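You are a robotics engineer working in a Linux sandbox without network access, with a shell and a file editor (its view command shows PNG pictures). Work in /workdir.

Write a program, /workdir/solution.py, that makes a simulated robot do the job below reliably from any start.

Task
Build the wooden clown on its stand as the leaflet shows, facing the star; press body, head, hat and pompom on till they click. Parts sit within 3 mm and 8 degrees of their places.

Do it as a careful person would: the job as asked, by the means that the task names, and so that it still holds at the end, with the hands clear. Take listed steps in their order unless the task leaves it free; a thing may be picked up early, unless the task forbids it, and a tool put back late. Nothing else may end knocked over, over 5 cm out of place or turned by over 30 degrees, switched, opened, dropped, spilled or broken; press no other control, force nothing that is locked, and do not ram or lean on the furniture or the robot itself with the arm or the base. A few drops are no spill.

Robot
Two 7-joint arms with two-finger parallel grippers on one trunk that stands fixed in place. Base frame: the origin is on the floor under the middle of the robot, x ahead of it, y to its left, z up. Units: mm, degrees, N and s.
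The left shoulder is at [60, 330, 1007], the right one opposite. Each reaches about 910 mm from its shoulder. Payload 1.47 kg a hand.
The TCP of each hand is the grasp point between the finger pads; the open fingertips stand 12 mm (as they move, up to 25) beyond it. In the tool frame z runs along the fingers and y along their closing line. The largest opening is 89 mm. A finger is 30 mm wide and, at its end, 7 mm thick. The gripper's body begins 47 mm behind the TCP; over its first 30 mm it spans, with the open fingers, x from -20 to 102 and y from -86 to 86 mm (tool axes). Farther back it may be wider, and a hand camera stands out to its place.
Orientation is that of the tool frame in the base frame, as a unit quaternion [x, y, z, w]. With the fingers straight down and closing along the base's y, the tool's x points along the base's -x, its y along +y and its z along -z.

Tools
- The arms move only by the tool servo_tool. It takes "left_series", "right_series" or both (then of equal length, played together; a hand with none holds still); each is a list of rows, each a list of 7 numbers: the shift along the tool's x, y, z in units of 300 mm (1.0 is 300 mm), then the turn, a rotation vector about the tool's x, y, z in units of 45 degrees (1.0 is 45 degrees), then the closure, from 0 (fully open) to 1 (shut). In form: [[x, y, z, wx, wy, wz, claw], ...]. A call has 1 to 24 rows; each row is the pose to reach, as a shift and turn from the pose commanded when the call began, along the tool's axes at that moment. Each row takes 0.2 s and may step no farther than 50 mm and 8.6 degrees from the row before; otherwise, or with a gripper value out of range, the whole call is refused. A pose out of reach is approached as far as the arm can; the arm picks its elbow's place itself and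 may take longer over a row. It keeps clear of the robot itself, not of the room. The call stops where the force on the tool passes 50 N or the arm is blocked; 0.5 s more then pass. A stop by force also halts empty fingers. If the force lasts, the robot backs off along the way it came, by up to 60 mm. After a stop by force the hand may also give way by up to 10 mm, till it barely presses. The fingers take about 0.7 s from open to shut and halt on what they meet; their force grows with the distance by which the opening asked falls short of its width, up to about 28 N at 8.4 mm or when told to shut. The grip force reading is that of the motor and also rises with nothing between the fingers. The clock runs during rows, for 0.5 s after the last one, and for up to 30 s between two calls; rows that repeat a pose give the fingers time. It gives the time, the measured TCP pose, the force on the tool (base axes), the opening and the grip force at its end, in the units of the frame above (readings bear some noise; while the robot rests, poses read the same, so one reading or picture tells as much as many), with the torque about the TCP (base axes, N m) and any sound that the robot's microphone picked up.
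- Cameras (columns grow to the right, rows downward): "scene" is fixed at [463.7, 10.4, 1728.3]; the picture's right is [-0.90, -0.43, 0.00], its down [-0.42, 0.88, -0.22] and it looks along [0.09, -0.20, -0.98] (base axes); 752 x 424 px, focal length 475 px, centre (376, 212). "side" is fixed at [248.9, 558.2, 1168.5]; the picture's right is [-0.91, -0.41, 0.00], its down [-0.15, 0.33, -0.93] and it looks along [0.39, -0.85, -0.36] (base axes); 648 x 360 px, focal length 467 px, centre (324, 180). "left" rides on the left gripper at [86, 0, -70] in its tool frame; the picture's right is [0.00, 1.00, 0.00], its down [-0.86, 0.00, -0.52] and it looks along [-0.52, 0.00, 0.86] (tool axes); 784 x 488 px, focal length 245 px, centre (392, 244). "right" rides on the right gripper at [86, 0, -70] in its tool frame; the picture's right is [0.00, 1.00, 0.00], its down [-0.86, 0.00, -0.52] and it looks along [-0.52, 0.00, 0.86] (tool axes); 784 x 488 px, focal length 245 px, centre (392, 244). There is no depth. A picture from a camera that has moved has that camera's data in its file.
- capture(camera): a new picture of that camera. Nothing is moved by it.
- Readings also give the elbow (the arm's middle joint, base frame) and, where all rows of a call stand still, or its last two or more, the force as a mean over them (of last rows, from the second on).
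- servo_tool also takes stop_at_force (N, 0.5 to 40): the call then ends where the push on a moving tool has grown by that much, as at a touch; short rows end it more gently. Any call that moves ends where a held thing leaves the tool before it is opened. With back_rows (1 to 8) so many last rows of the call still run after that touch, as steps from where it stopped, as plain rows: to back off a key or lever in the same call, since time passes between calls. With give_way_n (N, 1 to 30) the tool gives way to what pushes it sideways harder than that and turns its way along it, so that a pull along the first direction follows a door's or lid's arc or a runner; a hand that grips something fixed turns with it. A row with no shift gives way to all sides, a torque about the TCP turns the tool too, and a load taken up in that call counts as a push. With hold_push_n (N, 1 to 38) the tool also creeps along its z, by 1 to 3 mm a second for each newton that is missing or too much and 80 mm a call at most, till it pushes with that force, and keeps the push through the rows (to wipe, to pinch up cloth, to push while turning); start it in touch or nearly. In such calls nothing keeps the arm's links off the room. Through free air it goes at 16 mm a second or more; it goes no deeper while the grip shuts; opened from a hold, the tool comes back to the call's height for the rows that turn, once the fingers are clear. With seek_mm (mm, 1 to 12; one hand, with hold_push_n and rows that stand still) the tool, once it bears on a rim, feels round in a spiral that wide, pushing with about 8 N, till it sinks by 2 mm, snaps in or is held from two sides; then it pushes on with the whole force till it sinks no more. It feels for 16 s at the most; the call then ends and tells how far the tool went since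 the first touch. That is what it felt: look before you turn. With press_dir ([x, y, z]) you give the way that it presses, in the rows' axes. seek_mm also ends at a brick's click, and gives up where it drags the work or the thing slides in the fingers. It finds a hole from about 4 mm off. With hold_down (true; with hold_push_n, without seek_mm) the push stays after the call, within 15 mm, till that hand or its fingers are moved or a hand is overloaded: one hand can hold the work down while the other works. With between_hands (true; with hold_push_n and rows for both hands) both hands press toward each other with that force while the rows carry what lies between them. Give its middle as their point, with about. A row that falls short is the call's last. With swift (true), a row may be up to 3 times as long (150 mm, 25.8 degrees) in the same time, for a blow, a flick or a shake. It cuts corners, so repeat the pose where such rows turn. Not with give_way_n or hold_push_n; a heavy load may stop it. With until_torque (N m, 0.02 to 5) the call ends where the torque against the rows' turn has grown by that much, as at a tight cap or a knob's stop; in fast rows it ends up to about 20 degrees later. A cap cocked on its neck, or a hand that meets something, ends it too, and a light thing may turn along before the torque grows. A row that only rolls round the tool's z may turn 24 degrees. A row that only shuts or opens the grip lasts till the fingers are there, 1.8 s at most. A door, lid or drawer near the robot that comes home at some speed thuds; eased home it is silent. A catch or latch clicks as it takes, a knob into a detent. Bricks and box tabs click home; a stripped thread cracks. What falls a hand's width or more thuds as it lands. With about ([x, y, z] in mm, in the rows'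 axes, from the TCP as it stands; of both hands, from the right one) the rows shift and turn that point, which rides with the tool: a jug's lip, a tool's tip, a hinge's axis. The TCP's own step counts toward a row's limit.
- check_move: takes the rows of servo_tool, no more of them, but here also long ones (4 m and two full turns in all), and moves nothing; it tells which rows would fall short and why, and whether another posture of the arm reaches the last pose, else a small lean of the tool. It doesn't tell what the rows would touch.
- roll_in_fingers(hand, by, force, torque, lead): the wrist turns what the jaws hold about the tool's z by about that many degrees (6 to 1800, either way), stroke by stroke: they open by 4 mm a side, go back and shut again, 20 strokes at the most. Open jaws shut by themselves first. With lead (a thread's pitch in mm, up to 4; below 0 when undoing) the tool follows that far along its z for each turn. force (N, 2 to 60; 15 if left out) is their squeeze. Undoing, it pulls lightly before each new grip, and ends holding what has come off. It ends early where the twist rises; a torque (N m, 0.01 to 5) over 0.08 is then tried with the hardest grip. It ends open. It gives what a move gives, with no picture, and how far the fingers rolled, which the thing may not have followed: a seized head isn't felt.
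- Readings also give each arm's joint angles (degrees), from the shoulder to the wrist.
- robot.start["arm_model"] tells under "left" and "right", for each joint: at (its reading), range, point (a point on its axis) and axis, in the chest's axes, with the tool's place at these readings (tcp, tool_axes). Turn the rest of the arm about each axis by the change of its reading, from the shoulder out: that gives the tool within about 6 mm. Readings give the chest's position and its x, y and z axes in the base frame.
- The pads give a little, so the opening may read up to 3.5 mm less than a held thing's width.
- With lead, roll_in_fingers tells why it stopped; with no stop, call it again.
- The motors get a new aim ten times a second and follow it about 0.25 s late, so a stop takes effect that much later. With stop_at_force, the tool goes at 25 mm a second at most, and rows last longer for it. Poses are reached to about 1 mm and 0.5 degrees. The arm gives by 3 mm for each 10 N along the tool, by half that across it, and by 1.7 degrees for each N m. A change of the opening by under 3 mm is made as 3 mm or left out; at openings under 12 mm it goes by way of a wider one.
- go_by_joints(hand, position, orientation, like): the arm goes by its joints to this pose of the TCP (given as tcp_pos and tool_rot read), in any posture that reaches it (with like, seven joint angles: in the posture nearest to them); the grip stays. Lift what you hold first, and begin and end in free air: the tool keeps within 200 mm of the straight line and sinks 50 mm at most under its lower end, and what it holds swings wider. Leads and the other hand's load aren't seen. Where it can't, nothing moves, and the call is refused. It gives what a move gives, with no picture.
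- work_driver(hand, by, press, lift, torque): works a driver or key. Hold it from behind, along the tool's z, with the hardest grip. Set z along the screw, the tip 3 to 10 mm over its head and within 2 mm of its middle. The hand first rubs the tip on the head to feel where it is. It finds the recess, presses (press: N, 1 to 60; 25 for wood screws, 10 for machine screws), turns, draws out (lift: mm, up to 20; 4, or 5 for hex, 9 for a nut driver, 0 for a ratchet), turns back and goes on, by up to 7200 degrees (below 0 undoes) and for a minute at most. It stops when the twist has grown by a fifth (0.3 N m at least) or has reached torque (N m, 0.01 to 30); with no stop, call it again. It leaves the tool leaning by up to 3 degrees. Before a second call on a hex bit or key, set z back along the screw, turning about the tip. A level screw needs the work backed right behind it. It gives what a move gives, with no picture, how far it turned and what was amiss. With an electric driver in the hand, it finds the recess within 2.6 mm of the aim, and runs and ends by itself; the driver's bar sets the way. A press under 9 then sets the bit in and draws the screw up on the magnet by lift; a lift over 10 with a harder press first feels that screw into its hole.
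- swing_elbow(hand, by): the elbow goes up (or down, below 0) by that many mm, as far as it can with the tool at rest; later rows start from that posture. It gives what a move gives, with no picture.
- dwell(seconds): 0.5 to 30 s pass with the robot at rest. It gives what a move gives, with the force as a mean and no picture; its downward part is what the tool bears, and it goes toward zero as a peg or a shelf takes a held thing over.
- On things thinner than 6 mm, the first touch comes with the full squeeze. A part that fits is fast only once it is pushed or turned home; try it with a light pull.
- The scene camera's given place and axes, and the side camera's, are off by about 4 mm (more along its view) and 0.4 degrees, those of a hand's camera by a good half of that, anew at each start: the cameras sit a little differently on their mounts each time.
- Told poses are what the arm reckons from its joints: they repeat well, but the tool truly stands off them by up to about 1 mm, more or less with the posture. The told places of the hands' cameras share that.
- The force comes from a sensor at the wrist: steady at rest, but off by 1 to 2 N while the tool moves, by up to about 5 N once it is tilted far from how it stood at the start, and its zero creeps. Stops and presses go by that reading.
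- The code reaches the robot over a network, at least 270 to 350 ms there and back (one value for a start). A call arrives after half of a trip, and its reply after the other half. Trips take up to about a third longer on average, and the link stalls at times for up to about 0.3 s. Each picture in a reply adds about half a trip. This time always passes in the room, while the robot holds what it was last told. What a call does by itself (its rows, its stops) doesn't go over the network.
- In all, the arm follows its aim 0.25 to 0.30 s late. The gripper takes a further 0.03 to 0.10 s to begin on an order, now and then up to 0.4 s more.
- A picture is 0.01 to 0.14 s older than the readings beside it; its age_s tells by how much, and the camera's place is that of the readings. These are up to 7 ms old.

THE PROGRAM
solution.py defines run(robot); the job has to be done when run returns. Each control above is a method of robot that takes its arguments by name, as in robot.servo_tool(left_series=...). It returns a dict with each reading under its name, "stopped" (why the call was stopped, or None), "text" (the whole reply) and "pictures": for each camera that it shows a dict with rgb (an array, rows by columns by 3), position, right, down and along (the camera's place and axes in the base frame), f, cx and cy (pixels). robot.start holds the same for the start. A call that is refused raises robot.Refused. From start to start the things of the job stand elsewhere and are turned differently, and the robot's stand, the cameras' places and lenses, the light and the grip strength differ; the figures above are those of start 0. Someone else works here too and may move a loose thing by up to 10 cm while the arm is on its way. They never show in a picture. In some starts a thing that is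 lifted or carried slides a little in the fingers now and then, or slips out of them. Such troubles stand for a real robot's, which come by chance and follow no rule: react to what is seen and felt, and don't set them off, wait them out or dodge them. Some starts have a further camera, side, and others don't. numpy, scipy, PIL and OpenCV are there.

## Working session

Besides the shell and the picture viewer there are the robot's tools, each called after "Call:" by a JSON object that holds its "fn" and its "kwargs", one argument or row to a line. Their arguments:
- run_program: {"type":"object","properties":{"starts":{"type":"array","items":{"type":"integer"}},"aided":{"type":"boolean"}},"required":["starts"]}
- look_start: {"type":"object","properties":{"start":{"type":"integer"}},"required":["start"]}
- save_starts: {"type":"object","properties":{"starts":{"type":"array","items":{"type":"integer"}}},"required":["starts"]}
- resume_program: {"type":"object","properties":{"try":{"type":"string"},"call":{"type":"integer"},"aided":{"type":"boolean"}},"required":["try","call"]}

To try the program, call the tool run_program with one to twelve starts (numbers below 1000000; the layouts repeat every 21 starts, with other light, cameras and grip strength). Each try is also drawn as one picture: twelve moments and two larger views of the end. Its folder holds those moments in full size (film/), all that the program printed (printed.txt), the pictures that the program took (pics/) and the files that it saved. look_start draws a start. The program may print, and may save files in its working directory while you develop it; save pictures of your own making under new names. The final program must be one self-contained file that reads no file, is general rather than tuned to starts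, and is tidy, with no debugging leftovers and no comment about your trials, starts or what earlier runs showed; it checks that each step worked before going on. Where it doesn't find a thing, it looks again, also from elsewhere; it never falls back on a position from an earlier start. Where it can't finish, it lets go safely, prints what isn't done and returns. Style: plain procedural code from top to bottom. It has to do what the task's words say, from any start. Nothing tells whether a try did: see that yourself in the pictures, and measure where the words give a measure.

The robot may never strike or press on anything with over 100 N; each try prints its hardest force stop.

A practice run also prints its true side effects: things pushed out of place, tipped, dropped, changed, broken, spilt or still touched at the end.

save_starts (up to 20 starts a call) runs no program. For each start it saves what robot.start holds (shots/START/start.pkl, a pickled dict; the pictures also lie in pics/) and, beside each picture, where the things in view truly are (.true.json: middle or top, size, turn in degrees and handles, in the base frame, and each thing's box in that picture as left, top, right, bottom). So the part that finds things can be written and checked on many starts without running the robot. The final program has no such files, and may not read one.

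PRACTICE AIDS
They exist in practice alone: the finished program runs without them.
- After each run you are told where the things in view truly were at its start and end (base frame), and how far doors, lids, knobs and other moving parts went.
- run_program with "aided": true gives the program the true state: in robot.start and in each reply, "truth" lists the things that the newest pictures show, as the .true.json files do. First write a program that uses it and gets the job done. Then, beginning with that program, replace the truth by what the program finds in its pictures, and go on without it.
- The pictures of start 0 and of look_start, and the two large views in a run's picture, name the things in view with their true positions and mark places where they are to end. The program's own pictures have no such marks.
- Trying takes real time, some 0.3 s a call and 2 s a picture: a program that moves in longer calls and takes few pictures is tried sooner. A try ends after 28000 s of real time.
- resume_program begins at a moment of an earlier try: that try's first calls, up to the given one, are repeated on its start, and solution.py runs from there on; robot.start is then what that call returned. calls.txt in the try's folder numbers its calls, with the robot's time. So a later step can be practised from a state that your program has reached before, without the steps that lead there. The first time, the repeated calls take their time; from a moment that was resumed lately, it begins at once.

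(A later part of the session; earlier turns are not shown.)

```bash
cd /workdir && sed -n 1,400p src/g_hands.py
```

```text
# ---------------------------------------------------------------- keeping track of things

STAND_LEEWAY = (np.eye(3), (2, 2, 0.3), (0.05, 0.05, 2))
CARRIER_LEEWAY = (np.eye(3), (1.5, 1.5, 1), (0.7, 0.7, 2))
PLACED_LEEWAY = (np.eye(3), (1, 1, 1.5), (2, 2, 8))
TOP_LEEWAY = (np.eye(3), (2, 2, 1), (4, 4, 3))
TOP = ('head', 'hair', 'hat', 'pompom')                         # these lean together on the neck
MARKED = (*SPINS, 'pompom')                                     # only small marks show how these lie
PLAIN = ('stand', 'shoe', 'body', 'head', 'arm', 'balloon')     # these show a sharp outline from all sides


def the(kind):
    return next(thing for thing in THINGS if thing['kind'] == kind)


def placed_things():
    return [thing for thing in THINGS if 'seat' in thing]


def is_missing(thing):
    """Whether the last fit showed that a thing is not where it was thought to be."""
    least = 0.55 if thing['kind'] == 'stand' else 0.42 if thing['kind'] in PLAIN else 0.3
    return thing['shown'] >= 25 and thing['support'] < least


def misfit(kind, pose, place):
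    """How far a part is off a place: sideways, upward, tilted, and turned about the upright."""
    off = invert(place) @ pose
    if kind in TWO_SIDED and off[2, 2] < 0:
        off = off @ flip(kind)
    return length(off[:2, 3]), off[2, 3], angle_between(off[:3, 2], UP), 0.0 if kind in ROUND else heading(off[:3, 0])


def aligned(kind, place, pose):
    """A place, turned as a round part already is."""
    if kind not in ROUND:
        return place
    place = place @ flip(kind) if kind in TWO_SIDED and pose[2, 2] < 0 else place
    return place @ frame(rotation=turn('Z', to_vector(place[:3, :3].T @ pose[:3, :3])[2]))


def place_of(kind, seat):
    """Where a seat is now: on what carries it, and turned as the stand has it."""
    carrier = the(STEPS[kind]['carrier'])
    if carrier['kind'] in SLABS:
        return carrier['pose'] @ seat
    return frame((carrier['pose'] @ invert(carrier['seat']) @ seat)[:3, 3], (the('stand')['pose'] @ seat)[:3, :3])


def views_of(spot, slopes, things=()):
    """Close pictures of a spot from several sides, each at its own angle from straight down."""
    pictures = []
    for hand in sorted(HANDS, key=lambda hand: length(spot - ARMS[hand]['pivots'][0])):
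        if ARMS[hand]['load'] is None and len(pictures) < len(slopes):
            park(OTHER[hand])
            for i, slope in list(enumerate(slopes))[len(pictures):]:
                azimuth = heading(spot - ARMS[hand]['pivots'][0]) + (-45, 45, 0)[i % 3]
                try:
                    pictures.append(watch(hand, spot, aim(azimuth, slope)[:, 2], things, pictures))
                except NoWay:
                    break
    return pictures


def check_presence(thing, picture):
    """Fits a thing to a new picture, if it is about where it was; else it counts as lost."""
    former = dict(thing)
    axes, shifts, turns = leeway_at_rest(thing)
    leeway = (axes, np.minimum(shifts, (4, 4, 0.4)), np.minimum(turns, (1.5, 1.5, 6)))
    fit([picture], [thing], [leeway], known_things(thing), anchor=picture['hand'])
    moved = length(centre_of(thing) - centre_of(former))
    log('still there?', thing['kind'], 'support %.2f of %d moved' % (thing['support'], thing['shown']), centre_of(thing) - centre_of(former), to_vector(thing['pose'][:3, :3] @ former['pose'][:3, :3].T), truth_error(thing))  # DEV
    if is_missing(thing) or moved > 8:
        thing.update(pose=former['pose'], lost='seat' not in thing, looked=False)
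        raise Setback('the %s is not where it was' % thing['kind'])
    if thing['kind'] == 'stand':
        move_stand(former['pose'])


def move_stand(former, but=()):
    """Carries the placed parts along with the stand."""
    for thing in placed_things():
        if all(thing is not other for other in but):
            thing['pose'] = the('stand')['pose'] @ invert(former) @ thing['pose']


def inspect(part):
    """Looks closely at how a loose part lies."""
    kind = part['kind']
    slopes = (62, 62, 62) if kind == 'shoe' else (55, 55, 10)[:2 + (kind in MARKED)]
    pictures = views_of(centre_of(part), slopes, [part])
    part['looked'] = True
    if pictures:
        around = known_things(part)
        rival = look_for(pictures, kind, around, centre_of(part), 25, anywhere=True)
        best = refine(pictures, dict(part), around)
        if rival and rival['score'] > best['score'] + 0.05 * (kind not in LYING):
            best = rival
        if kind in LYING:
            best = best_spin(pictures, best, around, MODELS[kind]['rests'])
        if kind == 'pompom':
            best['pose'] = set_on_table(kind, np.eye(3), centre_of(best), anywhere=True)
            turn_to_tufts(pictures, refine(pictures, best, around), around, 0.5 if part.get('fallen') else 1.0)
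            refine(pictures, best, around)
        best = settle(pictures, best, around)
        part.update(pose=best['pose'], score=best['score'], lost=best['score'] < SURE[kind] - 0.3)
        log('inspected', kind, 'score %.2f' % best['score'], truth_error(part))  # DEV


def search(thing, pictures, near, reach):
    """Looks for a lost thing in some pictures, and closer at a doubtful find; tells whether it is found."""
    kind, former = thing['kind'], thing['pose']
    around = [other for other in known_things(thing) if kind != 'stand' or 'seat' not in other]
    finds = []
    for anywhere in (False, True)[:1 + (kind != 'stand')]:
        finds += filter(None, [look_for(pictures, kind, around, near, reach, anywhere, 10)])
        if finds and finds[0]['score'] > SURE[kind] and not thing.get('fallen'):
            break
    finds.sort(key=lambda find: -find['score'] - 0.05 * (find['pose'][2, 2] > 0.999))
    for i, find in enumerate(finds):
        fresh = i == 0 or length(centre_of(find) - centre_of(finds[0])) > 25
        if SURE[kind] - 0.55 < find['score'] < SURE[kind] and kind != 'stand' and fresh:
            THINGS.append(find)
            try:
                inspect(find)
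            finally:
                THINGS.pop()
        if fresh and find['score'] > SURE[kind] - (0.3 if kind == 'stand' else 0.2):
            log('found again', kind, centre_of(find), 'score %.2f' % find['score'], truth_error(find))  # DEV
            thing.update(pose=find['pose'], score=find['score'], lost=False, looked=find.get('looked', False))
            if 'seat' in thing and misfit(kind, thing['pose'], place_of(kind, thing['seat']))[0] > 4:
                del thing['seat']
            if kind == 'stand' and former is not None:
                move_stand(former)
            return True
    return False


def find_again(thing):
    """Looks for a lost thing: near where it was, keeping above wherever it may be now, then all over the table."""
    clutter = ROOM['clutter']
    try:
        if thing['pose'] is not None:
            spot = centre_of(thing) * [1, 1, 0] + (ROOM['top'] + 10) * UP
            tall = points_of([thing] + placed_things() * (thing['kind'] == 'stand'))[:, 2].max()
            lid = spot + np.mgrid[-130:131:13, -130:131:13, 0:1].reshape(3, -1).T
            lid[:, 2] = tall = ROOM['top'] + 45 if thing.get('fallen') else tall
            for arm in ARMS.values():
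                lid = lid[distance_to(hand_pieces(arm['opening']), apply(invert(arm['pose']), lid)) > 30]
            ROOM['clutter'] = np.r_[clutter, lid[length(lid[:, :2] - spot[:2]) < 135]]
            pictures = views_of(spot * [1, 1, 0] + (tall + 30) * UP, (25, 25, 10))
            ROOM['clutter'] = clutter
            if search(thing, pictures, spot, 190):
                return
        empty_hands()
        if not search(thing, sweep(25), np.zeros(3), np.inf):
            thing.update(lost='seat' not in thing, searches=thing.get('searches', 0) + 1)
            raise Setback('the %s is nowhere to be seen' % thing['kind'])
    finally:
        if not thing['lost']:
            clutter = clutter[distance_to(MODELS[thing['kind']]['core'], apply(invert(thing['pose']), clutter)) > 12]
        ROOM['clutter'] = clutter


def hold_leeway(hand, slide=1.0, twist=1.0):
    """How far a held part may be off, in units of a snug hold.  It slides down the pads, along the first axis."""
    across = ARMS[hand]['pose'][:3, 1]
    down = unit(across * across[2] - UP + 0.01 * ARMS[hand]['pose'][:3, 2])
    return (np.stack([down, across, np.cross(down, across)], 1), (1.1 * slide, 0.5, 0.7 + 0.4 * twist),
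            (0.5 + 0.7 * twist, 1.2 * twist, 0.5 + 0.7 * twist))


def slid_pose(hand, pictures):
    """Of the poses to which a held part may have slid, the one that best agrees with the pictures."""
    arm, count = ARMS[hand], 400
    grips, pads = arm['grip'][None], frame((fingertip(arm['opening']) - 6) * UP)
    for scale in (1, 0.6, 0.3, 0.15):
        steps = RNG.normal(0, scale, (count, 6)) * (4, 0.3, 4, 4, 18, 4)
        grips = pads @ frame(steps[:, :3], from_vector(steps[:, 3:])) @ invert(pads) @ np.resize(grips, (count, 4, 4))
        grips = grips[np.argsort(-likeness(pictures, arm['load']['kind'], arm['pose'] @ grips))[:10]]
    return arm['pose'] @ grips[0]


def measure_hold(hand, pictures):
    """Finds how a part sits in a hand, and tells whether it has slid much.  One picture only shows a clear slide."""
    arm = ARMS[hand]
    part, around = arm['load'], known_things(arm['load'])
    kind, settled = part['kind'], arm['pose'] @ arm['settled']
    best = snug = refine(pictures, dict(part, pose=settled), around, (4, 3, 2, 2), hand, hold_leeway(hand))
    margin = (0.03 if kind in PLAIN else 0.08) * (1 + (len(pictures) == 1))
    rivals = [(shifted(settled, 4 * hold_leeway(hand)[0][:, 0]), 1), (part['pose'], 6)]
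    if kind == 'pompom':
        turned = dict(snug)
        if turn_to_tufts(pictures, turned, around, 0.8):
            best, rivals = refine(pictures, turned, around, (4, 3, 2, 2), hand, hold_leeway(hand, 2, 6)), []
    elif snug['support'] < 0.7:
        rivals.append((slid_pose(hand, pictures), 6))
    for pose, twist in rivals:
        rival = refine(pictures, dict(part, pose=pose), around, (8, 6, 4, 3, 2), hand, hold_leeway(hand, 3, twist))
        log('  rival score %.2f support %.2f against %.2f %.2f' % (rival['score'], rival['support'], best['score'], best['support']), truth_error(rival))  # DEV
        if rival['support'] > max(best['support'] + margin, 0.5) and rival['score'] > best['score']:
            best = rival
    side, height, tilt, spin = misfit(kind, best['pose'], part['pose'])
    slid = length(centre_of(best) - centre_of(part)) > 4 or max(tilt, abs(spin)) > 11
    change = invert(arm['pose']) @ best['pose'] @ invert(arm['grip'])  # DEV
    log('hold', kind, len(pictures), 'support %.2f of %d score %.2f' % (best['support'], best['shown'], best['score']), 'shift', (centre_of(best) - centre_of(part)) @ arm['pose'][:3, :3], 'turn', to_vector(change[:3, :3]), truth_error(best), 'LOOSE' * (best is not snug), 'SLID' * int(slid), 'marked %.2f' % best['marked'] if kind in SPINS else '')  # DEV
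    if is_missing(best):
        carry_loads(take_readings(LINK['robot'].dwell(seconds=1.5)))
        if abs(arm['opening'] - arm['width']) > 4 or len(pictures) > 1 and best['support'] < 0.2:
            put_away(hand)
            raise Setback('the %s is not seen in the %s hand' % (kind, hand))
    elif best is not snug or len(pictures) > 1:
        arm['grip'], part['pose'] = invert(arm['pose']) @ best['pose'], best['pose']
        if best is not snug or len(pictures) > 2:
            arm['settled'] = arm['grip']
        return slid
    return False


def check_hold(hand, pictures):
    if measure_hold(hand, pictures):
        raise Setback('the %s has slid in the fingers' % ARMS[hand]['load']['kind'])


def measure_seat(part, seat, pictures, hand):
    """Fits a part with the stand and with what carries it; gives its seat in the base frame, as a hand reckons."""
    stand, carrier = the('stand'), the(STEPS[part['kind']]['carrier'])
    things = [part, stand] + [carrier] * (carrier is not stand)
    leeways = [hold_leeway(hand) if holder_of(part) else PLACED_LEEWAY, STAND_LEEWAY, CARRIER_LEEWAY]
    formers = [thing['pose'] for thing in things]
    fit(pictures, things, leeways[:len(things)], known_things(*things), (6, 4, 3, 2, 2), hand)
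    log('  fitted', ' '.join('%s %.2f/%d %s' % (t['kind'], t['support'], t['shown'], truth_error(t)) for t in things), 'spread', part.get('spread', np.zeros(6)).round(1))  # DEV
    if is_missing(carrier):
        if stand['support'] < 0.6:
            for thing, pose in zip(things, formers):
                thing['pose'] = pose
            stand['lost'] = True
            raise Setback('the stand is not where it was')
        things.pop()['pose'] = formers[2]
    move_stand(formers[1], things)
    if holder_of(part):
        ARMS[hand]['grip'] = invert(ARMS[hand]['pose']) @ part['pose']
    return place_of(part['kind'], seat)


def joined(name, kinds, pivot):
    """Some things as one, the way the leaflet has them, with the stand's frame as its own."""
    pieces = [solid(piece['colours'], apply(the(kind).get('seat', frame()), piece['corners']), piece['weight'], piece['rough'])
              for kind in kinds for piece in MODELS[kind]['pieces']]
    MODELS[name] = dict(pieces=pieces, middle=pivot)
    return dict(kind=name, pose=the('stand')['pose'])


def measure_lean(pictures):
    """Fits the head with all that it carries, as it leans on the neck; tells how far the pompom stands off for that."""
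    base, top = joined('base', ('stand', 'body'), 0 * UP), joined('top', TOP, 128 * UP)
    around = [thing for thing in known_things() if thing['kind'] not in ('stand', 'body', *TOP)]
    fit(pictures, [base, top], [STAND_LEEWAY, TOP_LEEWAY], around, (10, 6, 4, 3, 2, 2), pictures[0]['hand'])
    log('  lean', apply(invert(base['pose']) @ top['pose'], 204 * UP[None])[0], 'supports %.2f/%d %.2f/%d' % (base['support'], base['shown'], top['support'], top['shown']), 'TRUE', true_seat(the('pompom')))  # DEV
    if min(base['support'], top['support']) < 0.4:
        return 0.0
    former, the('stand')['pose'] = the('stand')['pose'], base['pose']
    move_stand(former)
    for kind in TOP:
        the(kind)['pose'] = top['pose'] @ the(kind)['seat']
    return length(apply(invert(base['pose']) @ top['pose'], 204 * UP[None])[0, :2])


def hanging_pose(kind, place, pictures):
    """Of the poses in which a part may hang on its peg, the one that best agrees with the pictures."""
    count, entry = 500, STEPS[kind]['entry']
    steps = np.c_[RNG.uniform(0, entry, count), RNG.normal(0, 3, (count, 2)), RNG.uniform(-180, 180, count)]
    steps[::2, 0] = 0
    for scale in (1, 0.4, 0):
        poses = place @ frame(np.clip(steps[:, :1], 0, entry + 2) * UP, turn('XYZ', *steps[:, 1:].T))
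        order = np.argsort(-likeness(pictures, kind, poses))
        steps = steps[order[np.arange(count) % 10]] + RNG.normal(0, scale, (count, 4)) * (3, 3, 3, 8)
    return poses[order[0]]


def tip_is_bare(place, pictures):
    """Whether the pictures show the tip of the hat at the place where the pompom should cover it."""
    points, shares = apply(place, np.mgrid[-1:2:2, -1:2:2, 0:5:2].reshape(3, -1).T), []
    for picture in pictures:
        index, seen = index_at(picture, points)
        shares += list(MODELS['colours'][index[seen]][:, MAIN_COLOURS['hat']].sum(1))
    return sum(shares) > 0.35 * len(shares)


def judge_seat(part, pictures):
    """Notes as a placed part's fault what the pictures show to be wrong with it; more lenient after each correction."""
    kind, hand, around = part['kind'], pictures[0]['hand'], known_things(part)
    lean = measure_lean(pictures) if kind == 'pompom' and all('seat' in the(each) for each in TOP) else 0
    part['pose'] = place_of(kind, part['seat'])
    place = measure_seat(part, part['seat'], pictures, hand)
    if part['support'] < 0.75:
        rival = dict(kind=kind, pose=hanging_pose(kind, place, pictures))
        refine(pictures, rival, around, (4, 3, 2, 2), hand, (np.eye(3), (1, 1, 2), (4, 4, 8)))
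        log('  hanging support %.2f against %.2f' % (rival['support'], part['support']), truth_error(rival))  # DEV
        if rival['support'] > max(part['support'] + 0.1, 0.5):
            part.update(pose=rival['pose'], support=rival['support'])
    if kind == 'head' and spin_to_marks(pictures, part, around):
        refine(pictures, part, around, (4, 3, 2, 2), hand, PLACED_LEEWAY)
    side, height, tilt, spin = misfit(kind, part['pose'], place)
    leniency = min(part.get('corrections', 0), 3)
    if (tip_is_bare(place, pictures) if kind == 'pompom' else is_missing(part)) or side > 4 or tilt > 25:
        part['fault'] = 'is off its peg'
    elif abs(spin) > 3.5 + (0.5 if kind == 'arm' else 1.0) * leniency:
        part['fault'] = 'sits askew'
    elif kind == 'head' and part['marked'] < 0.25 and not leniency:
        part['fault'] = 'is not checked'
    elif kind in CLICKING and not part['clicked']:
        part['fault'] = 'has not clicked'
    elif height > 2.1 + 0.3 * leniency:
        part['fault'] = 'sits askew'
    elif lean > 1.7 + 0.3 * leniency:
        part['fault'] = 'leans'
    else:
        part['fault'] = None
    log('SEAT', kind, 'side %.1f height %.1f tilt %.1f spin %.1f' % (side, height, tilt, spin), part['fault'], 'TRUE', true_seat(part))  # DEV
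    return place


# ---------------------------------------------------------------- handling

def go_to(hand, pose, posture):
    joints, reached = inverse(hand, pose, posture, 14)
    if not reached[0]:
        raise Setback('the %s arm does not reach' % hand)
    travel(hand, joints[0])


def feel_to(hand, goal, force=6.0, stride=5.0):
    """Moves the tool straight to a pose, or till it touches, and leaves no push; tells how far it stays short."""
    arm = ARMS[hand]
    free = arm['force']
    for _ in range(4):
        before = arm['pose'][:3, 3]
        stopped = glide(hand, [goal], stride, stop_at_force=force)['stopped']
        short = (goal - arm['pose'])[:3, 3]
        if not stopped or length(arm['pose'][:3, 3] - before) < 1.5:
            break
    if not stopped and length(short) > 1.2 and (free - arm['force']) @ unit(short) > 1.5:
        glide(hand, [shifted(arm['pose'], -0.8 * short)])
    return length(short)


def press(hand):
    """Pushes straight down, harder and harder, until a click is heard or the hand slides; then eases off."""
    arm, clicks = ARMS[hand], LINK['clicks']
    start, free, asked = arm['pose'][:3, 3], arm['force'], np.zeros(3)
    for _ in range(24):
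        step = -2.2 * UP + 0.3 * (arm['force'] - free) * [1, 1, 0]
        if glide(hand, [shifted(arm['pose'], step)], rest=1)['stopped']:
            return
        asked += step
        if LINK['clicks'] > clicks or start[2] - arm['pose'][2, 3] > 5.5 or (arm['force'] - free)[2] > 43:
            break
    log('pressed', 'F', arm['force'] - free, 'moved', arm['pose'][:3, 3] - start, 'asked', asked, 'CLICK' * (LINK['clicks'] > clicks))  # DEV
    glide(hand, [shifted(arm['pose'], 0.92 * (arm['pose'][:3, 3] - start - asked))], 6)


def roomy_opening(tool, width, obstacles):
    """The widest useful opening that leaves the fingers as much room as a narrow one."""
    openings = [min(width + extra, FULL_OPENING) for extra in (PLAY, 14, 22)]
    gaps = [min(hand_gap(np.array([tool, backed(tool, 20)]), opening, obstacles, 5).min(),
                room_gap(apply(tool, hand_points(opening))).min() + 3) for opening in openings]
    return [opening for opening, gap in zip(openings, gaps) if gap >= min(gaps[0], 4)][-1]


def reach_for(part, move):
    """Brings the open hand before a part and looks; gives the tool's pose for the grip."""
    hand, former = move['hand'], move['place']
    tool, part['pose'] = former @ move['grip'], former
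    park(OTHER[hand])
    go_to_open(hand, tool, move['posture'], roomy_opening(tool, move['width'], obstacles_besides(part)))
    check_presence(part, snapshot(hand))
    change = part['pose'] @ invert(former)
    pads = backed(tool, 5 - fingertip(move['width']))[:3, 3]
    swing = turn('Z', 0 if part['kind'] in ROUND else to_vector(change[:3, :3])[2])
    return frame(apply(change, pads[None])[0] * [1, 1, 0] + pads * UP, swing) @ shifted(tool, -pads)


def go_to_open(hand, tool, posture, opening):
    """Brings a hand with some opening to where it comes in from; it travels with the narrower opening."""
    if opening < ARMS[hand]['opening']:
        get_clear(hand)
        set_opening(hand, opening)
    go_to(hand, backed(tool, BACK_OFF), posture)
    if opening > ARMS[hand]['opening'] + 1:
        set_opening(hand, opening)


def come_in(hand, tool):
    """Comes in along the fingers; tells whether they got there."""
    glide(hand, [backed(tool, BACK_OFF - 12)])
    short = feel_to(hand, tool)
    if 1.0 < short < 4:
        glide(hand, [shifted(ARMS[hand]['pose'], UP)])
    return short < 4
```

```bash
cd /workdir && sed -n 400,720p src/g_hands.py
```

```text
    return short < 4


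def take_hold(hand, part, tool, width):
    arm = ARMS[hand]
    start = arm['pose']
    if come_in(hand, tool):
        set_opening(hand, 0)
        log('gripped', part['kind'], 'opening', arm['opening'], 'of', width)  # DEV
        if max(EMPTY, width - 14) < arm['opening'] < width + 5:
            across = arm['pose'][:3, 1]
            part['pose'] = shifted(part['pose'], across * (across @ (arm['pose'] - tool)[:3, 3]))
            grip = invert(arm['pose']) @ part['pose']
            arm.update(load=part, grip=grip, settled=grip, width=width, since=part.get('setbacks', 0))
            return
        set_opening(hand, max(width, arm['opening']) + PLAY)
    glide(hand, [start])
    part.update(misses=part.get('misses', 0) + 1, looked=False, fallen=True)
    raise Setback('the %s hand got no hold of the %s' % (hand, part['kind']))


def let_go(hand):
    """Opens the fingers a little and backs off along them."""
    arm = ARMS[hand]
    arm['load'] = None
    set_opening(hand, max(arm['width'], arm['opening']) + PLAY)
    glide(hand, [backed(arm['pose'], BACK_OFF)], 10)


def put_away(hand, count=400):
    """Lays what a hand holds onto a free spot of the table, as low as it can lie while it is in the fingers."""
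    arm = ARMS[hand]
    part = arm['load']
    if part is None:
        return
    park(OTHER[hand])
    feel_to(hand, shifted(arm['pose'], LIFT * UP), 8, 8)
    kind, spots = part['kind'], free_spots(part, 4) or [arm['pose'][:3, 3]]
    axes = aim(RNG.uniform(-90, 90, count), RNG.uniform(0, 55, count), RNG.uniform(0, 360, count))
    tools = set_on_table(kind, axes @ arm['grip'][:3, :3], np.resize(spots, (count, 3))) @ invert(arm['grip'])
    corners = np.concatenate([piece['corners'] for piece in hand_pieces(arm['width'])])
    tools = shifted(tools, np.maximum(0, ROOM['top'] + 4 - apply(tools, corners)[..., 2].min(1))[:, None] * UP)
    costs, postures = rate(hand, tools, np.full(count, arm['width']), obstacles_besides(part), LIFT)
    costs += centre_of(dict(part, pose=tools @ arm['grip']))[:, 2] / 2
    goal = shifted(arm['pose'], (ROOM['top'] + 20 - arm['pose'][2, 3]) * UP)
    for i in np.argsort(costs)[:min(6, np.isfinite(costs).sum())]:
        try:
            go_to(hand, shifted(tools[i], LIFT * UP), postures[i])
        except NoWay:
            continue
        goal = shifted(tools[i], -2 * UP)
        break
    feel_to(hand, goal, 3)
    let_go(hand)
    part.update(lost=True, fallen=True, misses=0)


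def empty_hands(but=None):
    for hand in HANDS:
        if ARMS[hand]['load'] is not but:
            put_away(hand)


def shove(part, move):
    """Pushes a part along with the shut fingers, or drags it along under their tips."""
    hand, way = move['hand'], unit(move['stroke'])
    arm = ARMS[hand]
    park(OTHER[hand])
    go_to_open(hand, move['tool'], move['posture'], 0)
    check_presence(part, snapshot(hand))
    arrived = come_in(hand, move['tool'])
    if arrived and move['on_top']:
        feel_to(hand, shifted(arm['pose'], -7 * UP), 3, 2)
        glide(hand, [arm['pose']] * 3 + [shifted(arm['pose'], move['stroke'])], 4, hold_push_n=7,
              press_dir=(-arm['pose'][2, :3]).tolist())
    elif arrived:
        feel_to(hand, shifted(arm['pose'], move['stroke']))
    pushed = (arm['pose'] - move['tool'])[:3, 3] @ way
    clear = shifted(arm['pose'], 6 * UP if move['on_top'] else -3 * way)
    glide(hand, [clear, backed(clear, BACK_OFF)], 10)
    part.update(pose=shifted(part['pose'], max(0, pushed - 8) * way), lost=True, fallen=True, misses=0,
                shoves=part.get('shoves', 0) + 1)


def pick(part, move):
    hand, way = move['hand'], UP
    arm = ARMS[hand]
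    take_hold(hand, part, reach_for(part, move), move['width'])
    if part['kind'] == 'balloon' and part['pose'][2, 2] > 0.9:      # its stick jams as it leans in the hole
        pivot, lean = apply(part['pose'], 7 * UP[None])[0], to_vector(swing_between(part['pose'][:3, 2], UP))
        feel_to(hand, frame(pivot, from_vector(min(4, length(lean)) * unit(lean))) @ shifted(arm['pose'], -pivot))
        way = part['pose'][:3, 2]
    if feel_to(hand, shifted(arm['pose'], LIFT * way), 12, 8) > LIFT - 15:
        let_go(hand)
        part.update(misses=part.get('misses', 0) + 1, looked=False, fallen=True)
        raise Setback('the %s is stuck' % part['kind'])
    check_hold(hand, [snapshot(hand)])


def set_down(part, move):
    hand = move['hand']
    arm = ARMS[hand]
    park(OTHER[hand])
    go_to(hand, shifted(move['place'] @ invert(arm['grip']), LIFT * UP), move['posture'])
    check_hold(hand, [snapshot(hand)])
    tool = move['place'] @ invert(arm['grip'])
    tool = shifted(tool, max(0, 1 - room_gap(apply(tool, hand_points(arm['opening']))).min()) * UP)
    glide(hand, [shifted(tool, 15 * UP)])
    feel_to(hand, shifted(tool, -UP), 4, 3)
    let_go(hand)
    doubtful = abs(move['place'][2, 2]) < 0.999 or part['kind'] == 'pompom'
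    part.update(pose=move['place'], looked=False, fallen=doubtful, misses=0)
    check_presence(part, snapshot(hand))


def meeting_place(part, move):
    """A pose of the part, low over a free stretch of table, at which both hands can hold it; with their postures."""
    taker, giver = move['hand'], OTHER[move['hand']]
    grips = {giver: invert(ARMS[giver]['grip']), taker: move['grip']}
    widths = {giver: ARMS[giver]['width'], taker: move['width']}
    across = unit(grips['right'][:3, 2] - grips['left'][:3, 2])
    count, obstacles = 1500, obstacles_besides(part)
    axes = (from_vector(RNG.normal(0, 22, (count, 3)) * [1, 0, 1]) @ turn('Y', RNG.uniform(0, 360, count))
            @ Rotation.align_vectors([0, 1, 0], across)[0].as_matrix())
    spots = RNG.uniform((ROOM['front'] + 50, -300, 60), (700, 150, 230), (count, 3)) + ROOM['top'] * UP
    places = frame(spots - axes @ MODELS[part['kind']]['middle'], axes)
    flat = obstacles[thin_out(obstacles * [1, 1, 0], 12), :2]
    costs = ((spots[:, 2] - ROOM['top']) / 50 + np.maximum(0, 600 - spots[:, 0]) / 40
             + np.maximum(0, 60 - length(spots[:, None, :2] - flat).min(1)) / 30)
    live, postures = np.arange(count), {hand: np.zeros((count, 7)) for hand in HANDS}
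    for hand in HANDS:
        tools = places[live] @ grips[hand]
        cost, postures[hand][live] = rate(hand, tools, np.full(len(live), widths[hand]), obstacles, 0, alone=True)
        costs[live] += cost + np.where(hand_gap(tools, widths[hand], obstacles, 30) > 25, 0, np.inf)
        live = live[np.isfinite(costs[live])]
    if len(live):
        live = live[arm_gaps('right', postures['right'][live], obstacles, postures['left'][live]) > 15]
    if not len(live):
        raise Setback('the hands find no place to meet')
    best = live[costs[live].argmin()]
    log('meeting', spots[best], 'cost %.1f' % costs[best], len(live), 'tools', [(places[best] @ grips[h])[:3, 2] for h in HANDS])  # DEV
    return places[best], {hand: postures[hand][best] for hand in HANDS}


def pass_over(part, move):
    taker, giver = move['hand'], OTHER[move['hand']]
    place, postures = meeting_place(part, move)
    park(taker)
    travel(giver, postures[giver])
    fingers = hand_points(ARMS[giver]['width'] + PLAY)
    tool = part['pose'] @ move['grip']
    go_to_open(taker, tool, postures[taker], roomy_opening(tool, move['width'], apply(ARMS[giver]['pose'], fingers)))
    pictures = [snapshot(hand) for hand in HANDS]
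    check_hold(giver, pictures)
    if hand_gap((part['pose'] @ move['grip'])[None], ARMS[taker]['opening'], apply(ARMS[giver]['pose'], fingers))[0] < 0:
        raise Setback('the fingers are in the way of each other')
    seen = refine(pictures, dict(part), known_things(part), (3, 2, 2), taker, (np.eye(3), (3, 3, 3), (1, 1, 1)))
    ARMS[giver]['load'], part['pose'] = None, seen['pose']
    try:
        take_hold(taker, part, seen['pose'] @ move['grip'], move['width'])
    except Setback:
        ARMS[giver]['load'] = part
        raise
    let_go(giver)
    check_hold(taker, [snapshot(hand) for hand in HANDS])


def side_views(hand, part, spot, coming):
    """Pictures of a held part and the peg at a spot, taken from two sides by the free hand."""
    pictures, carrier = [], the(STEPS[part['kind']]['carrier'])
    for side in (-35, 35):
        ideal = aim(heading(spot - ARMS[hand]['pivots'][0]) + side, 70)[:, 2]
        try:
            pictures.append(watch(hand, spot + 5 * UP, ideal, [part, carrier], pictures, coming))
        except NoWay:
            break
    return pictures


def line_up(hand, part, seat, pictures):
    """Brings a held part just over its peg, looking again after each correction; gives the tool's pose at the seat."""
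    arm, kind = ARMS[hand], part['kind']
    watching = bool(pictures)
    for _ in range(4):
        pictures = pictures + [snapshot(hand)]
        check_hold(hand, pictures)
        tool = aligned(kind, measure_seat(part, seat, pictures, hand), part['pose']) @ invert(arm['grip'])
        above = shifted(tool, (STEPS[kind]['entry'] + 4) * UP)
        shift, swing = (above - arm['pose'])[:3, 3], length(to_vector(above[:3, :3] @ arm['pose'][:3, :3].T))
        log('  line up: shift', shift, 'swing %.1f' % swing)  # DEV
        glide(hand, [shifted(above, 4 * UP)] * int(length(shift[:2]) > 2 or swing > 5) + [above], 10)
        if length((arm['pose'] - above)[:2, 3]) > 0.3:
            glide(hand, [above])
        if length(shift) < 2 and swing < 4:
            break
        pictures = [snapshot(OTHER[hand])] if watching else []
    return tool


def find_entry(hand, kind, tool, drop):
    """Feels whether a held part enters; the balloon's blunt stick taps round its hole.  Gives the tool's pose."""
    entry = STEPS[kind]['entry']
    for tap in range(10 if kind == 'balloon' else 1):
        probe = shifted(tool, 0.55 * np.sqrt(tap) * turn('Z', 137.5 * tap)[:, 0])
        if tap:
            glide(hand, [shifted(ARMS[hand]['pose'], 3 * UP), shifted(probe, (entry + 3) * UP)])
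        if feel_to(hand, shifted(probe, max(drop, entry - 7) * UP), 4, 1.5) < 4.5:
            log('  entered at tap', tap)  # DEV
            feel_to(hand, shifted(probe, drop * UP), 6, 4)
            break
    return probe


def lower_onto(hand, part, seat, tool, drop):
    """Slides a held part down its peg, to a height of drop over its seat, and makes sure that it is on."""
    arm, kind = ARMS[hand], part['kind']
    entry, clicks = STEPS[kind]['entry'], LINK['clicks']
    tool = find_entry(hand, kind, shifted(tool, RNG.normal(0, min(0.4 * part.get('peg misses', 0), 1), 3) * [1, 1, 0]), drop)
    for _ in range(3):
        pictures = [snapshot(each) for each in HANDS]
        measure_hold(hand, pictures)
        place = measure_seat(part, seat, pictures, hand)
        side, height, tilt, spin = misfit(kind, part['pose'], place)
        log('descended', kind, 'side %.1f height %.1f of %.0f tilt %.1f spin %.1f' % (side, height, drop, tilt, spin), 'hand', (arm['pose'] - tool)[:3, 3], 'F', arm['force'])  # DEV
        if LINK['clicks'] == clicks and (side > 3.5 or height > entry - 2.5 or tilt > 25):
            break
        middle, upright = centre_of(part) if kind in ROUND else part['pose'][:3, 3], aligned(kind, place, part['pose'])
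        swing = upright[:3, :3] @ part['pose'][:3, :3].T if tilt > 4 else turn('Z', -spin)
        goal = frame(middle, swing) @ shifted(arm['pose'], -middle)
        if tilt > 4 or abs(spin) > 1.5:
            feel_to(hand, goal)
        down = height < drop + 3 + 1.5 * (kind in CLICKING) or LINK['clicks'] > clicks
        if down or feel_to(hand, shifted(goal, (drop - height) * UP), 8, 3) < 2:
            return
    else:
        if kind != 'shoe' or height < 25:
            return
    glide(hand, [shifted(arm['pose'], (tool[2, 3] + entry + HOVER - arm['pose'][2, 3]) * UP)], 6)
    part.update({'peg misses': part.get('peg misses', 0) + 1, 'fallen': True})
    ROOM['jostled'] = part['peg misses'] % 2 == 0
    raise Setback('the %s missed its peg' % kind)


def mount(part, move):
    hand, stand, kind = move['hand'], the('stand'), part['kind']
    arm, entry, clicks = ARMS[hand], STEPS[kind]['entry'], LINK['clicks']
    seat = min(free_seats(kind), key=lambda seat: misfit(kind, move['place'], place_of(kind, seat))[0])
    drop = max(0, misfit(kind, move['place'], place_of(kind, seat))[1])
    tool = move['place'] @ invert(arm['grip'])
    coming = inverse(hand, np.array([tool, backed(tool, BACK_OFF)]), move['posture'], 14)[0]
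    park(OTHER[hand])
    try:
        go_to(hand, shifted(tool, (entry - drop + HOVER) * UP), move['posture'])
        check_presence(stand, snapshot(hand))
        pictures = side_views(OTHER[hand], part, place_of(kind, seat)[:3, 3] + entry * UP, coming)
        lower_onto(hand, part, seat, line_up(hand, part, seat, pictures), drop)
        if DEV.get('peg press'): clicks += 1  # DEV
        if kind in CLICKING and LINK['clicks'] == clicks:
            press(hand)
        let_go(hand)
    finally:
        if not holder_of(part) and misfit(kind, part['pose'], place_of(kind, seat))[0] < 8:    # let go, or slipped out
            part.update(seat=seat, pose=place_of(kind, seat), clicked=LINK['clicks'] > clicks, lost=False,
                        fault='is not checked')
    judge_seat(part, [snapshot(hand), snapshot(OTHER[hand])])


def straighten(part, place):
    """Takes a placed part again, and turns it and pushes it to where it belongs."""
    kind = part['kind']
    move = plan_touch(part, *grips_for(part), aligned(kind, place, part['pose']))
    hand, clicks, tool = move['hand'], LINK['clicks'], reach_for(part, move)
    arm, reckoned = ARMS[hand], shifted(place, (part['pose'] - move['place'])[:3, 3] * [1, 1, 0])
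    take_hold(hand, part, tool, move['width'])
    goal, height = aligned(kind, reckoned, part['pose']) @ invert(arm['grip']), misfit(kind, part['pose'], place)[1]
    feel_to(hand, shifted(goal, height * UP), 8, 2)
    for _ in range(5 if kind == 'hat' else 1):
        feel_to(hand, shifted(goal, min(height, 0) * UP), 8, 2)
        if length((goal - arm['pose'])[:2, 3]) < 0.45:
            break
    if kind in CLICKING and not part['clicked'] and LINK['clicks'] == clicks:
        press(hand)
    let_go(hand)
    part.update(pose=place, clicked=part['clicked'] or LINK['clicks'] > clicks)


def press_home(part, place):
    """Presses on the top of a placed part with the fingertips, which hold its peg between them."""
    move = plan_touch(part, *pressing_grips(part['kind']), part['pose'])
    hand, clicks = move['hand'], LINK['clicks']
    ARMS[hand]['width'] = move['width']
    if come_in(hand, reach_for(part, move)):
        set_opening(hand, 0)
        press(hand)
    let_go(hand)
    part.update(pose=place, clicked=LINK['clicks'] > clicks, misses=part.get('misses', 0) + 1)


def put_right(part):
    """Takes a closer look at a placed part that seems faulty, and mends what this shows."""
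    slopes = (68, 55, 20) if part['kind'] != 'pompom' else (60, 45, 20)
    pictures = views_of(centre_of(part), slopes[:2 + (part['kind'] in MARKED)], [part])
    place = judge_seat(part, pictures) if pictures else part['pose']
    if part['fault']:
        part['corrections'] = part.get('corrections', 0) + 1
    if part['fault'] in ('has not clicked', 'sits askew', 'leans'):
        empty_hands()
    if part['fault'] == 'is off its peg' and part['corrections'] > 2 * part['clicked']:
        part.update(lost=True, fallen=True)
    elif part['fault'] == 'has not clicked':
        press_home(part, place)
    elif part['fault'] == 'sits askew':
        straighten(part, place)
    elif part['fault'] == 'leans':
        straighten(the('hat'), the('stand')['pose'] @ the('hat')['seat'])
```

```bash
cd /workdir && cat src/h_job.py; cat dev.py; cat lg; cat mkroom.py
```

```text
# ---------------------------------------------------------------- the job

ACTIONS = {'pick': pick, 'pass': pass_over, 'set down': set_down, 'mount': mount, 'shove': shove}


def free_seats(kind):
    taken = [thing['seat'][0, 3] for thing in placed_things() if thing['kind'] == kind]
    return [seat for seat in seats_of(kind) if seat[0, 3] not in taken]


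def unfinished(kind):
    """The parts of a kind that are still to be worked on, the most pressing first."""
    parts = [thing for thing in THINGS if thing['kind'] == kind
             and ('seat' not in thing or thing['fault'] and thing.get('corrections', 0) + thing.get('searches', 0) < 5)]
    return sorted(parts, key=lambda part: (not holder_of(part), 'seat' not in part, part.get('setbacks', 0) // 3,
                                           not part.get('fallen'), not part.get('lost')))


def needs_a_look(part):
    doubtful = part['kind'] in MARKED or part.get('fallen') or part['score'] < SURE[part['kind']]
    return doubtful and not part.get('looked') and not holder_of(part)


def carry_out(part, moves):
    for move in moves:
        DEV['tag'] = part['kind'] + ' ' + move['action']; log('==', DEV['tag'], move['hand'], 'tilt %.0f' % angle_between((move.get('place', np.eye(4)) @ move.get('grip', move.get('tool')))[:3, 2], -UP), 'width', move.get('width'))  # DEV
        ACTIONS[move['action']](part, move)
    for arm in ARMS.values():
        arm['barred'] = []


def set_aside(part):
    """Takes a part of a later step out of the way, if it lies where the growing clown would hem it in."""
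    empty_hands()
    stand = the('stand')
    if stand.get('lost') or part.get('lost') or length((centre_of(part) - centre_of(stand))[:2]) > 150:
        return
    moves = plan_aside(part)
    if moves and needs_a_look(part):
        inspect(part)
        return set_aside(part)
    carry_out(part, moves)


def move_balloon(part):
    """Plants the balloon in another hole of its rack, if that lets a hand get at a part; tells whether it does."""
    balloon, step = the('balloon'), STEPS['balloon']
    former, costs = balloon['pose'], {}
    if (balloon is part or balloon.get('lost') or 'seat' in balloon or balloon.get('moves', 0) > 2 or former[2, 2] < 0.9
            or length(centre_of(balloon) - centre_of(part)) > 220 or the('rack').get('lost')):
        return False
    for along in RACK_HOLES:
        balloon['pose'] = the('rack')['pose'] @ frame((along, 0, 2))
        if length(balloon['pose'][:3, 3] - former[:3, 3]) > 30:
            costs[along] = pick_cost(part) + pick_cost(balloon)
    balloon['pose'] = former
    if not np.isfinite(min(costs.values())):
        return False
    log('move balloon', costs)  # DEV
    STEPS['balloon'] = dict(seats=((min(costs, key=costs.get), 0, 2, 0),), entry=14, carrier='rack')
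    try:
        work(['balloon'])
    finally:
        STEPS['balloon'] = step
        balloon.pop('seat', None)
        balloon.update(moves=balloon.get('moves', 0) + 1, corrections=0, misses=0, tries=0)
        part['misses'] = 0
    return True


def check_clown():
    """Looks the clown over for parts that have been turned or knocked off since they were placed."""
    DEV['tag'] = 'check'  # DEV
    parts = [part for part in placed_things() if part['kind'] in ('shoe', 'arm', 'head', 'pompom', 'balloon')]
    height = 97 if 'seat' in the('body') else 40
    pictures = views_of(the('stand')['pose'][:3, 3] + height * UP, (70, 70, 45), parts) if parts else []
    for part in parts if pictures else []:
        part['corrections'] = 1
        judge_seat(part, pictures)


def advance(part):
    """Does the next thing that a part needs."""
    for thing in THINGS:
        if thing.get('lost') and (thing['pose'] is not None or thing is part or thing['kind'] == 'stand'):
            return find_again(thing)
    if ROOM.pop('jostled', False):
        return check_clown()
    if 'seat' in part:
        return put_right(part)
    empty_hands(but=part)
    if needs_a_look(part):
        return inspect(part)
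    hand = holder_of(part)
    failures = part.get('setbacks', 0) - ARMS[hand]['since'] if hand else 0
    seats = [place_of(part['kind'], seat) for seat in free_seats(part['kind'])]
    moves = plan_moves(part, seats, failures > 2) if (failures < 6 if hand else part.get('misses', 0) < 4) else []
    if not moves and hand:
        return put_away(hand)
    if not moves and not part.get('looked'):
        return inspect(part)
    if not moves:
        moves = plan_shove(part, obstacles_besides(part))
        if not (moves and moves[0]['frees'] and part.get('shoves', 0) < 2) and move_balloon(part):
            return
    if not moves:
        raise Setback('no hand gets at the %s' % part['kind'])
    carry_out(part, moves)


def attempt(action, part):
    """Does something to a part; a setback is told and counted."""
    try:
        action(part)
    except Setback as setback:
        log('SETBACK', setback)  # DEV
        DEV['setbacks'] = DEV.get('setbacks', 0) + 1  # DEV
        print(setback)
        part['setbacks'] = part.get('setbacks', 0) + 1
    except Exception:  # DEV
        import traceback; log('EXCEPTION', traceback.format_exc()); print(traceback.format_exc()[-300:])  # DEV
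        DEV['setbacks'] = DEV.get('setbacks', 0) + 5  # DEV


def work(kinds):
    """Works on the earliest part of some steps that needs it; tells whether they all come to sit as they should."""
    while True:
        due = [part for kind in kinds for part in unfinished(kind)]
        if not due:
            return True
        if DEV.get('setbacks', 0) > 26 or LINK['time'] > 4200: return False  # DEV
        due[0]['tries'] = due[0].get('tries', 0) + 1
        if due[0]['tries'] > 40 or any(thing.get('lost') and thing.get('searches', 0) > 2 for thing in THINGS):
            return False
        attempt(advance, due[0])


def build():
    """Follows the leaflet step by step, and then checks the clown till nothing more has to be mended."""
    kinds = list(STEPS)
    for done in range(1, len(kinds) + 1):
        for part in [thing for thing in THINGS if thing['kind'] in kinds[done:-1]]:
            attempt(set_aside, part)
        if not work(kinds[:done]):
            return
    for _ in range(3):
        attempt(lambda stand: check_clown(), the('stand'))
        corrections = sum(part.get('corrections', 0) for part in THINGS)
        if not work(kinds) or corrections == sum(part.get('corrections', 0) for part in THINGS):
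            return


def clear_hands():
    for hand in HANDS:
        try:
            put_away(hand)
            park(hand)
        except Setback as setback:
            print(setback)


def run(robot):
    LINK['robot'] = robot
    build_models()
    build_colour_table()
    load_arms(robot.start)
    try:
        survey(robot.start)
        build()
    except Setback as setback:
        print(setback)
    clear_hands()
    left = [thing for thing in THINGS if thing['kind'] in STEPS and ('seat' not in thing or thing['fault'])]
    for part in left:
        print('not done: the %s %s' % (part['kind'], part['fault'] if 'seat' in part else 'is not mounted'))
    print('the clown is built' if THINGS and not left else 'the clown is not finished')
import sys,glob,json,pickle,time,os
for m in sorted(glob.glob('/workdir/src/*.py')): exec(compile(open(m).read(),m,'exec'))
from PIL import Image
DEV['out']=sys.stdout
np.set_printoptions(precision=2,suppress=True,linewidth=220)
KIND={'doll stand':'stand','clown shoe':'shoe','ankle frill':'frill','striped leg bead':'bead','clown body':'body','clown arm':'arm','neck ruff':'ruff','clown head':'head','yarn hair ring':'hair','clown hat':'hat','pompom':'pompom','wooden balloon':'balloon'}
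build_models(); build_colour_table(); ROOM['top']=740.
def sheet(ims,cols,out='/tmp/a.png'):
    h,w=ims[0].shape[:2]
    W=np.zeros((h*((len(ims)+cols-1)//cols),w*cols,3),np.uint8)
    for k,i in enumerate(ims): W[(k//cols)*h:(k//cols+1)*h,(k%cols)*w:(k%cols+1)*w]=i
    Image.fromarray(W).save(out)
def show(pic,things,around=(),half=None,size=360,ctr=None,label=''):
    P=centre_of(things[0]) if ctr is None else ctr
    half=half or MODELS[things[0]['kind']]['radius']*1.25+3
    uv,d=project(pic,P); r=half*pic['f']/d; k=size/2/r
    A=np.array([[1/k,0,uv[0]-r-.5+.5/k],[0,1/k,uv[1]-r-.5+.5/k]])
    im=np.clip(cv2.warpAffine(pic['rgb']*[1.05,1.15,1.2],A,(size,size),flags=cv2.INTER_CUBIC|cv2.WARP_INVERSE_MAP),0,255).astype(np.uint8)
    for t in things:
        line=outline(pic,MODELS[t['kind']]['pieces'],t['pose'],bodies_in(pic,[o for o in [*things,*around] if o is not t]))
        if line is None: continue
        off,fitn=find_edges(pic,line,2)
        for p,n,o,f in zip(line['pixels'],line['normals'],off*line['coarse'],fitn):
            a=(p-uv+r)*k; b=(p+n*o-uv+r)*k
            cv2.circle(im,(int(a[0]),int(a[1])),1,(255,0,255),-1)
            if f>0.12: cv2.line(im,(int(a[0]),int(a[1])),(int(b[0]),int(b[1])),(0,255,0),1)
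    if label: cv2.putText(im,label,(3,14),0,0.45,(0,0,0),3); cv2.putText(im,label,(3,14),0,0.45,(255,255,255),1)
    return im
def classes(pic):
    pal=np.array([(90,120,140),(255,255,255),(20,20,20),(255,0,0),(0,60,255),(255,255,0),(200,130,60),(0,220,100)],float)
    P=MODELS['colours'][pic['index']]
    im=P@pal+(1-P.sum(2,keepdims=True))*[255,0,255]
    im[~pic['clear']]*=0.6
    return im.clip(0,255).astype(np.uint8)
def oldpic(f,h='right',corr=None,table=None):
    c=json.load(open(f.replace('.png','.json')))
    T=frame(c['position'],Rotation.from_matrix(np.array([c['right'],c['down'],c['along']]).T).as_matrix())
    hands=[]
    for k in HANDS:
        tool=T@invert(CAMERA_MOUNT) if k==h else frame(c[k+'_tcp_pos'],Rotation.from_quat(c[k+'_tool_rot']).as_matrix())
        hands.append((hand_pieces(c[k+'_width'])[:10 if k==h else 99],tool))
    p=dict(raw=np.array(Image.open(f).convert('RGB')),pose=T if corr is None else T@corr,f=c['f'],centre=np.array([c['cx'],c['cy']],float),hand=h,hands=hands,doubt=0.4,truth=c.get('truth',[]),name=f)
    develop(p,table_colour([p]) if table is None else table)
    return p
def loadpic(f,table=None):
    s=pickle.load(open(f.replace('.png','.pkl'),'rb'))
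    p=dict(raw=np.array(Image.open(f.replace('.pkl','.png')).convert('RGB')),told=s['told'],pose=s['pose'],f=s['f'],centre=s['centre'],hand=s['hand'],doubt=0.4,truth=s['truth'],name=f,state=s,
      hands=[(hand_pieces(s['arms'][h]['opening'])[:10 if h==s['hand'] else None],s['arms'][h]['pose']) for h in HANDS])
    if table is None: table=s['arms'][s['hand']]['table']
    if table is not None: develop(p,table)
    return p
def loadsurvey(run,cal=True):
    n=int(run.split('start')[-1])%21
    load_arms(pickle.load(open(f'/workdir/shots/{n%20}/start.pkl','rb')))
    ps=[loadpic(f) for f in sorted(glob.glob(f'/workdir/runs/{run}/p0*.png'))[:12]]
    ROOM.update(top=740.0, front=490.0, wall=-480.0, leaflet=([0],[845.0]), clutter=np.zeros((0, 3)))
    for h in HANDS: ARMS[h]['table']=table_colour([p for p in ps if p['hand']==h])
    for p in ps: develop(p,ARMS[p['hand']]['table'])
    for h in HANDS: ARMS[h]['mount']=np.eye(4)
    for p in ps: p['pose']=p['told']
    if cal:
        fit(ps,[],[],reaches=(16,10,6,3,2),calibrate=True)
        measure_room(ps)
    truth={}
    for p in ps:
        for t in p['truth'] or []: truth[(t['name'],tuple(t['centre']))]=t
    return ps,[dict(t,kind=KIND[t['name']]) for t in truth.values() if t['name'] in KIND]
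RUNS=['007_start2','007_start13','008_start7','008_start8','008_start10','008_start11','008_start14']
def mvec(h): return np.r_[ARMS[h]['mount'][:3,3],to_vector(ARMS[h]['mount'][:3,:3])]
def truepose(t,sign=1):
    R=turn('ZX',t['yaw'],sign*t['tilt']); k=t['kind']
    return frame(np.array(t['centre'])-R@MODELS[k]['box'],R)
def load12(run,pat):
    ps=[]
    for f in sorted(glob.glob(f'/workdir/runs/{run}_start12/{pat}.png')):
        p=oldpic(f,table=TABLE12); p['told']=p['pose']; p['pose']=p['told']@ARMS['right']['mount']
        p['truth']=[dict(t,kind=KIND[t['name']]) for t in p['truth'] if t['name'] in KIND]
        ps.append(p)
    return ps
def init12():
    global TABLE12
    load_arms(pickle.load(open('/workdir/shots/12/start.pkl','rb')))
    TABLE12=table_colour([oldpic(f) for f in glob.glob('/workdir/runs/004_start12/*_0.png')])
    ps=load12('004','*_0')[:8]
    fit(ps,[],[],reaches=(16,10,6,3,2),calibrate=True)
def loadclose(run):
    """survey + close pictures, things from truth; returns list of scenes (pictures, thing, around)"""
    ps,tr=loadsurvey(run)
    things=[dict(kind=t['kind'],pose=truepose(t),truth=t) for t in tr]
    for f in sorted(glob.glob(f'/workdir/runs/{run}/p0*.png'))[12:]:
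        p=loadpic(f); p['pose']=p['told']@ARMS[p['hand']]['mount']; ps.append(p)
    for t in things:
        t['pics']=[p for p in ps if any(x['name']==t['truth']['name'] and x['centre']==t['truth']['centre'] for x in p['truth']) and within(p,project(p,centre_of(t))[0],10) and project(p,centre_of(t))[1]<230]
        t['pics'].sort(key=lambda p:(p['state']['tag']!=t['kind'],project(p,centre_of(t))[1]))
    return ps,things
def boxc(t): return apply(t['pose'],MODELS[t['kind']]['box'][None])[0]
def restore(run,name):
    """state at a picture"""
    n=int(run.split('start')[-1])%21
    load_arms(pickle.load(open(f'/workdir/shots/{n%20}/start.pkl','rb')))
    s=pickle.load(open(f'/workdir/runs/{run}/{name}.pkl','rb'))
    ROOM.update(s['room'],clutter=np.zeros((0,3))); THINGS[:]=[dict(t) for t in s['things']]
    for h in HANDS:
        ARMS[h].update({k:v for k,v in s['arms'][h].items() if v is not None}); ARMS[h]['parked']=inverse(h,PARKING[h])[0][0]
        ARMS[h]['load']=None if s['loads'][h] is None else THINGS[s['loads'][h]]
        ARMS[h].setdefault('width',ARMS[h]['opening'])
    DEV['truth']=s['truth']
    return s
def pics(run,*ns): return [loadpic(f'/workdir/runs/{run}/p{n:03d}.png') for n in ns]
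def restore_room(run,name):
    s=restore(run,name); ROOM.update(pickle.load(open(f'/workdir/rooms/{run}.pkl','rb'))['room']); return s
def room_map(scale=1.6,extra=()):
    im=np.full((int(480*scale),int(1000*scale),3),255,np.uint8)
    def px(p): return np.c_[(400-p[:,1])*scale,(920-p[:,0])*scale].astype(int)
    def dots(p,c):
        for (u,v),cc in zip(px(p),np.broadcast_to(c,(len(p),3))): cv2.circle(im,(u,v),2,tuple(map(int,cc)),-1)
    c=ROOM['clutter']; c=c[np.argsort(c[:,2])]; dots(c,np.c_[np.clip((c[:,2]-740)*2.2,0,255),0*c[:,2]+120,255-np.clip((c[:,2]-740)*2.2,0,255)])
    dots(points_of(known_things()),(0,0,0))
    ys=np.arange(-600,400,2.); dots(np.c_[np.interp(ys,*ROOM['leaflet']),ys],(0,200,0))
    for p,c in extra: dots(p,c)
    return im
#!/bin/bash
# lg RUN [level] [from] [to] : compact view of a dev log. level 0: key events; 1: + fits; 2: all
f=runs/$1/log.txt; lv=${2:-0}; a=${3:-0}; b=${4:-99999}
awk -v a=$a -v b=$b -F'[][|]' '{ if ($0 ~ /^\[[0-9]+\|/) t=$2+0; if (t>=a && t<=b) print }' $f | case $lv in
0) grep -E "\] (==|SETBACK|EXCEPTION|SEAT|pressed|STOPPED|HEARD|found again)|^[^[]" | sed -E 's/width [0-9.]+//; s/size \[[^]]*\] //; s/  +/ /g' | cut -c1-170;;
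1) grep -v -E "\] (hop|picture|  candidate|glide|watch|refused|  rival|  settle)" | sed -E 's/spread \[.*//; s/  +/ /g' | cut -c1-230;;
*) sed -E 's/  +/ /g' | cut -c1-260;;
esac
from dev import *
DEV['out']=open('/dev/null','w')
os.makedirs('rooms',exist_ok=True)
for run in sys.argv[1:]:
    THINGS.clear()
    ps,tr=loadsurvey(run,cal=False)
    for p in ps: p['doubt']=0.4
    t=time.time(); study(ps)
    pickle.dump(dict(room=dict(ROOM),things=[dict(t) for t in THINGS],mounts={h:ARMS[h]['mount'] for h in HANDS},tables={h:ARMS[h]['table'] for h in HANDS},truth=tr),open(f'rooms/{run}.pkl','wb'))
    print(run,'%.0f s'%(time.time()-t),ROOM['front'],ROOM['wall'],ROOM['leaflet'][1].min(),len(ROOM['clutter']),len(known_things()),flush=True)
```

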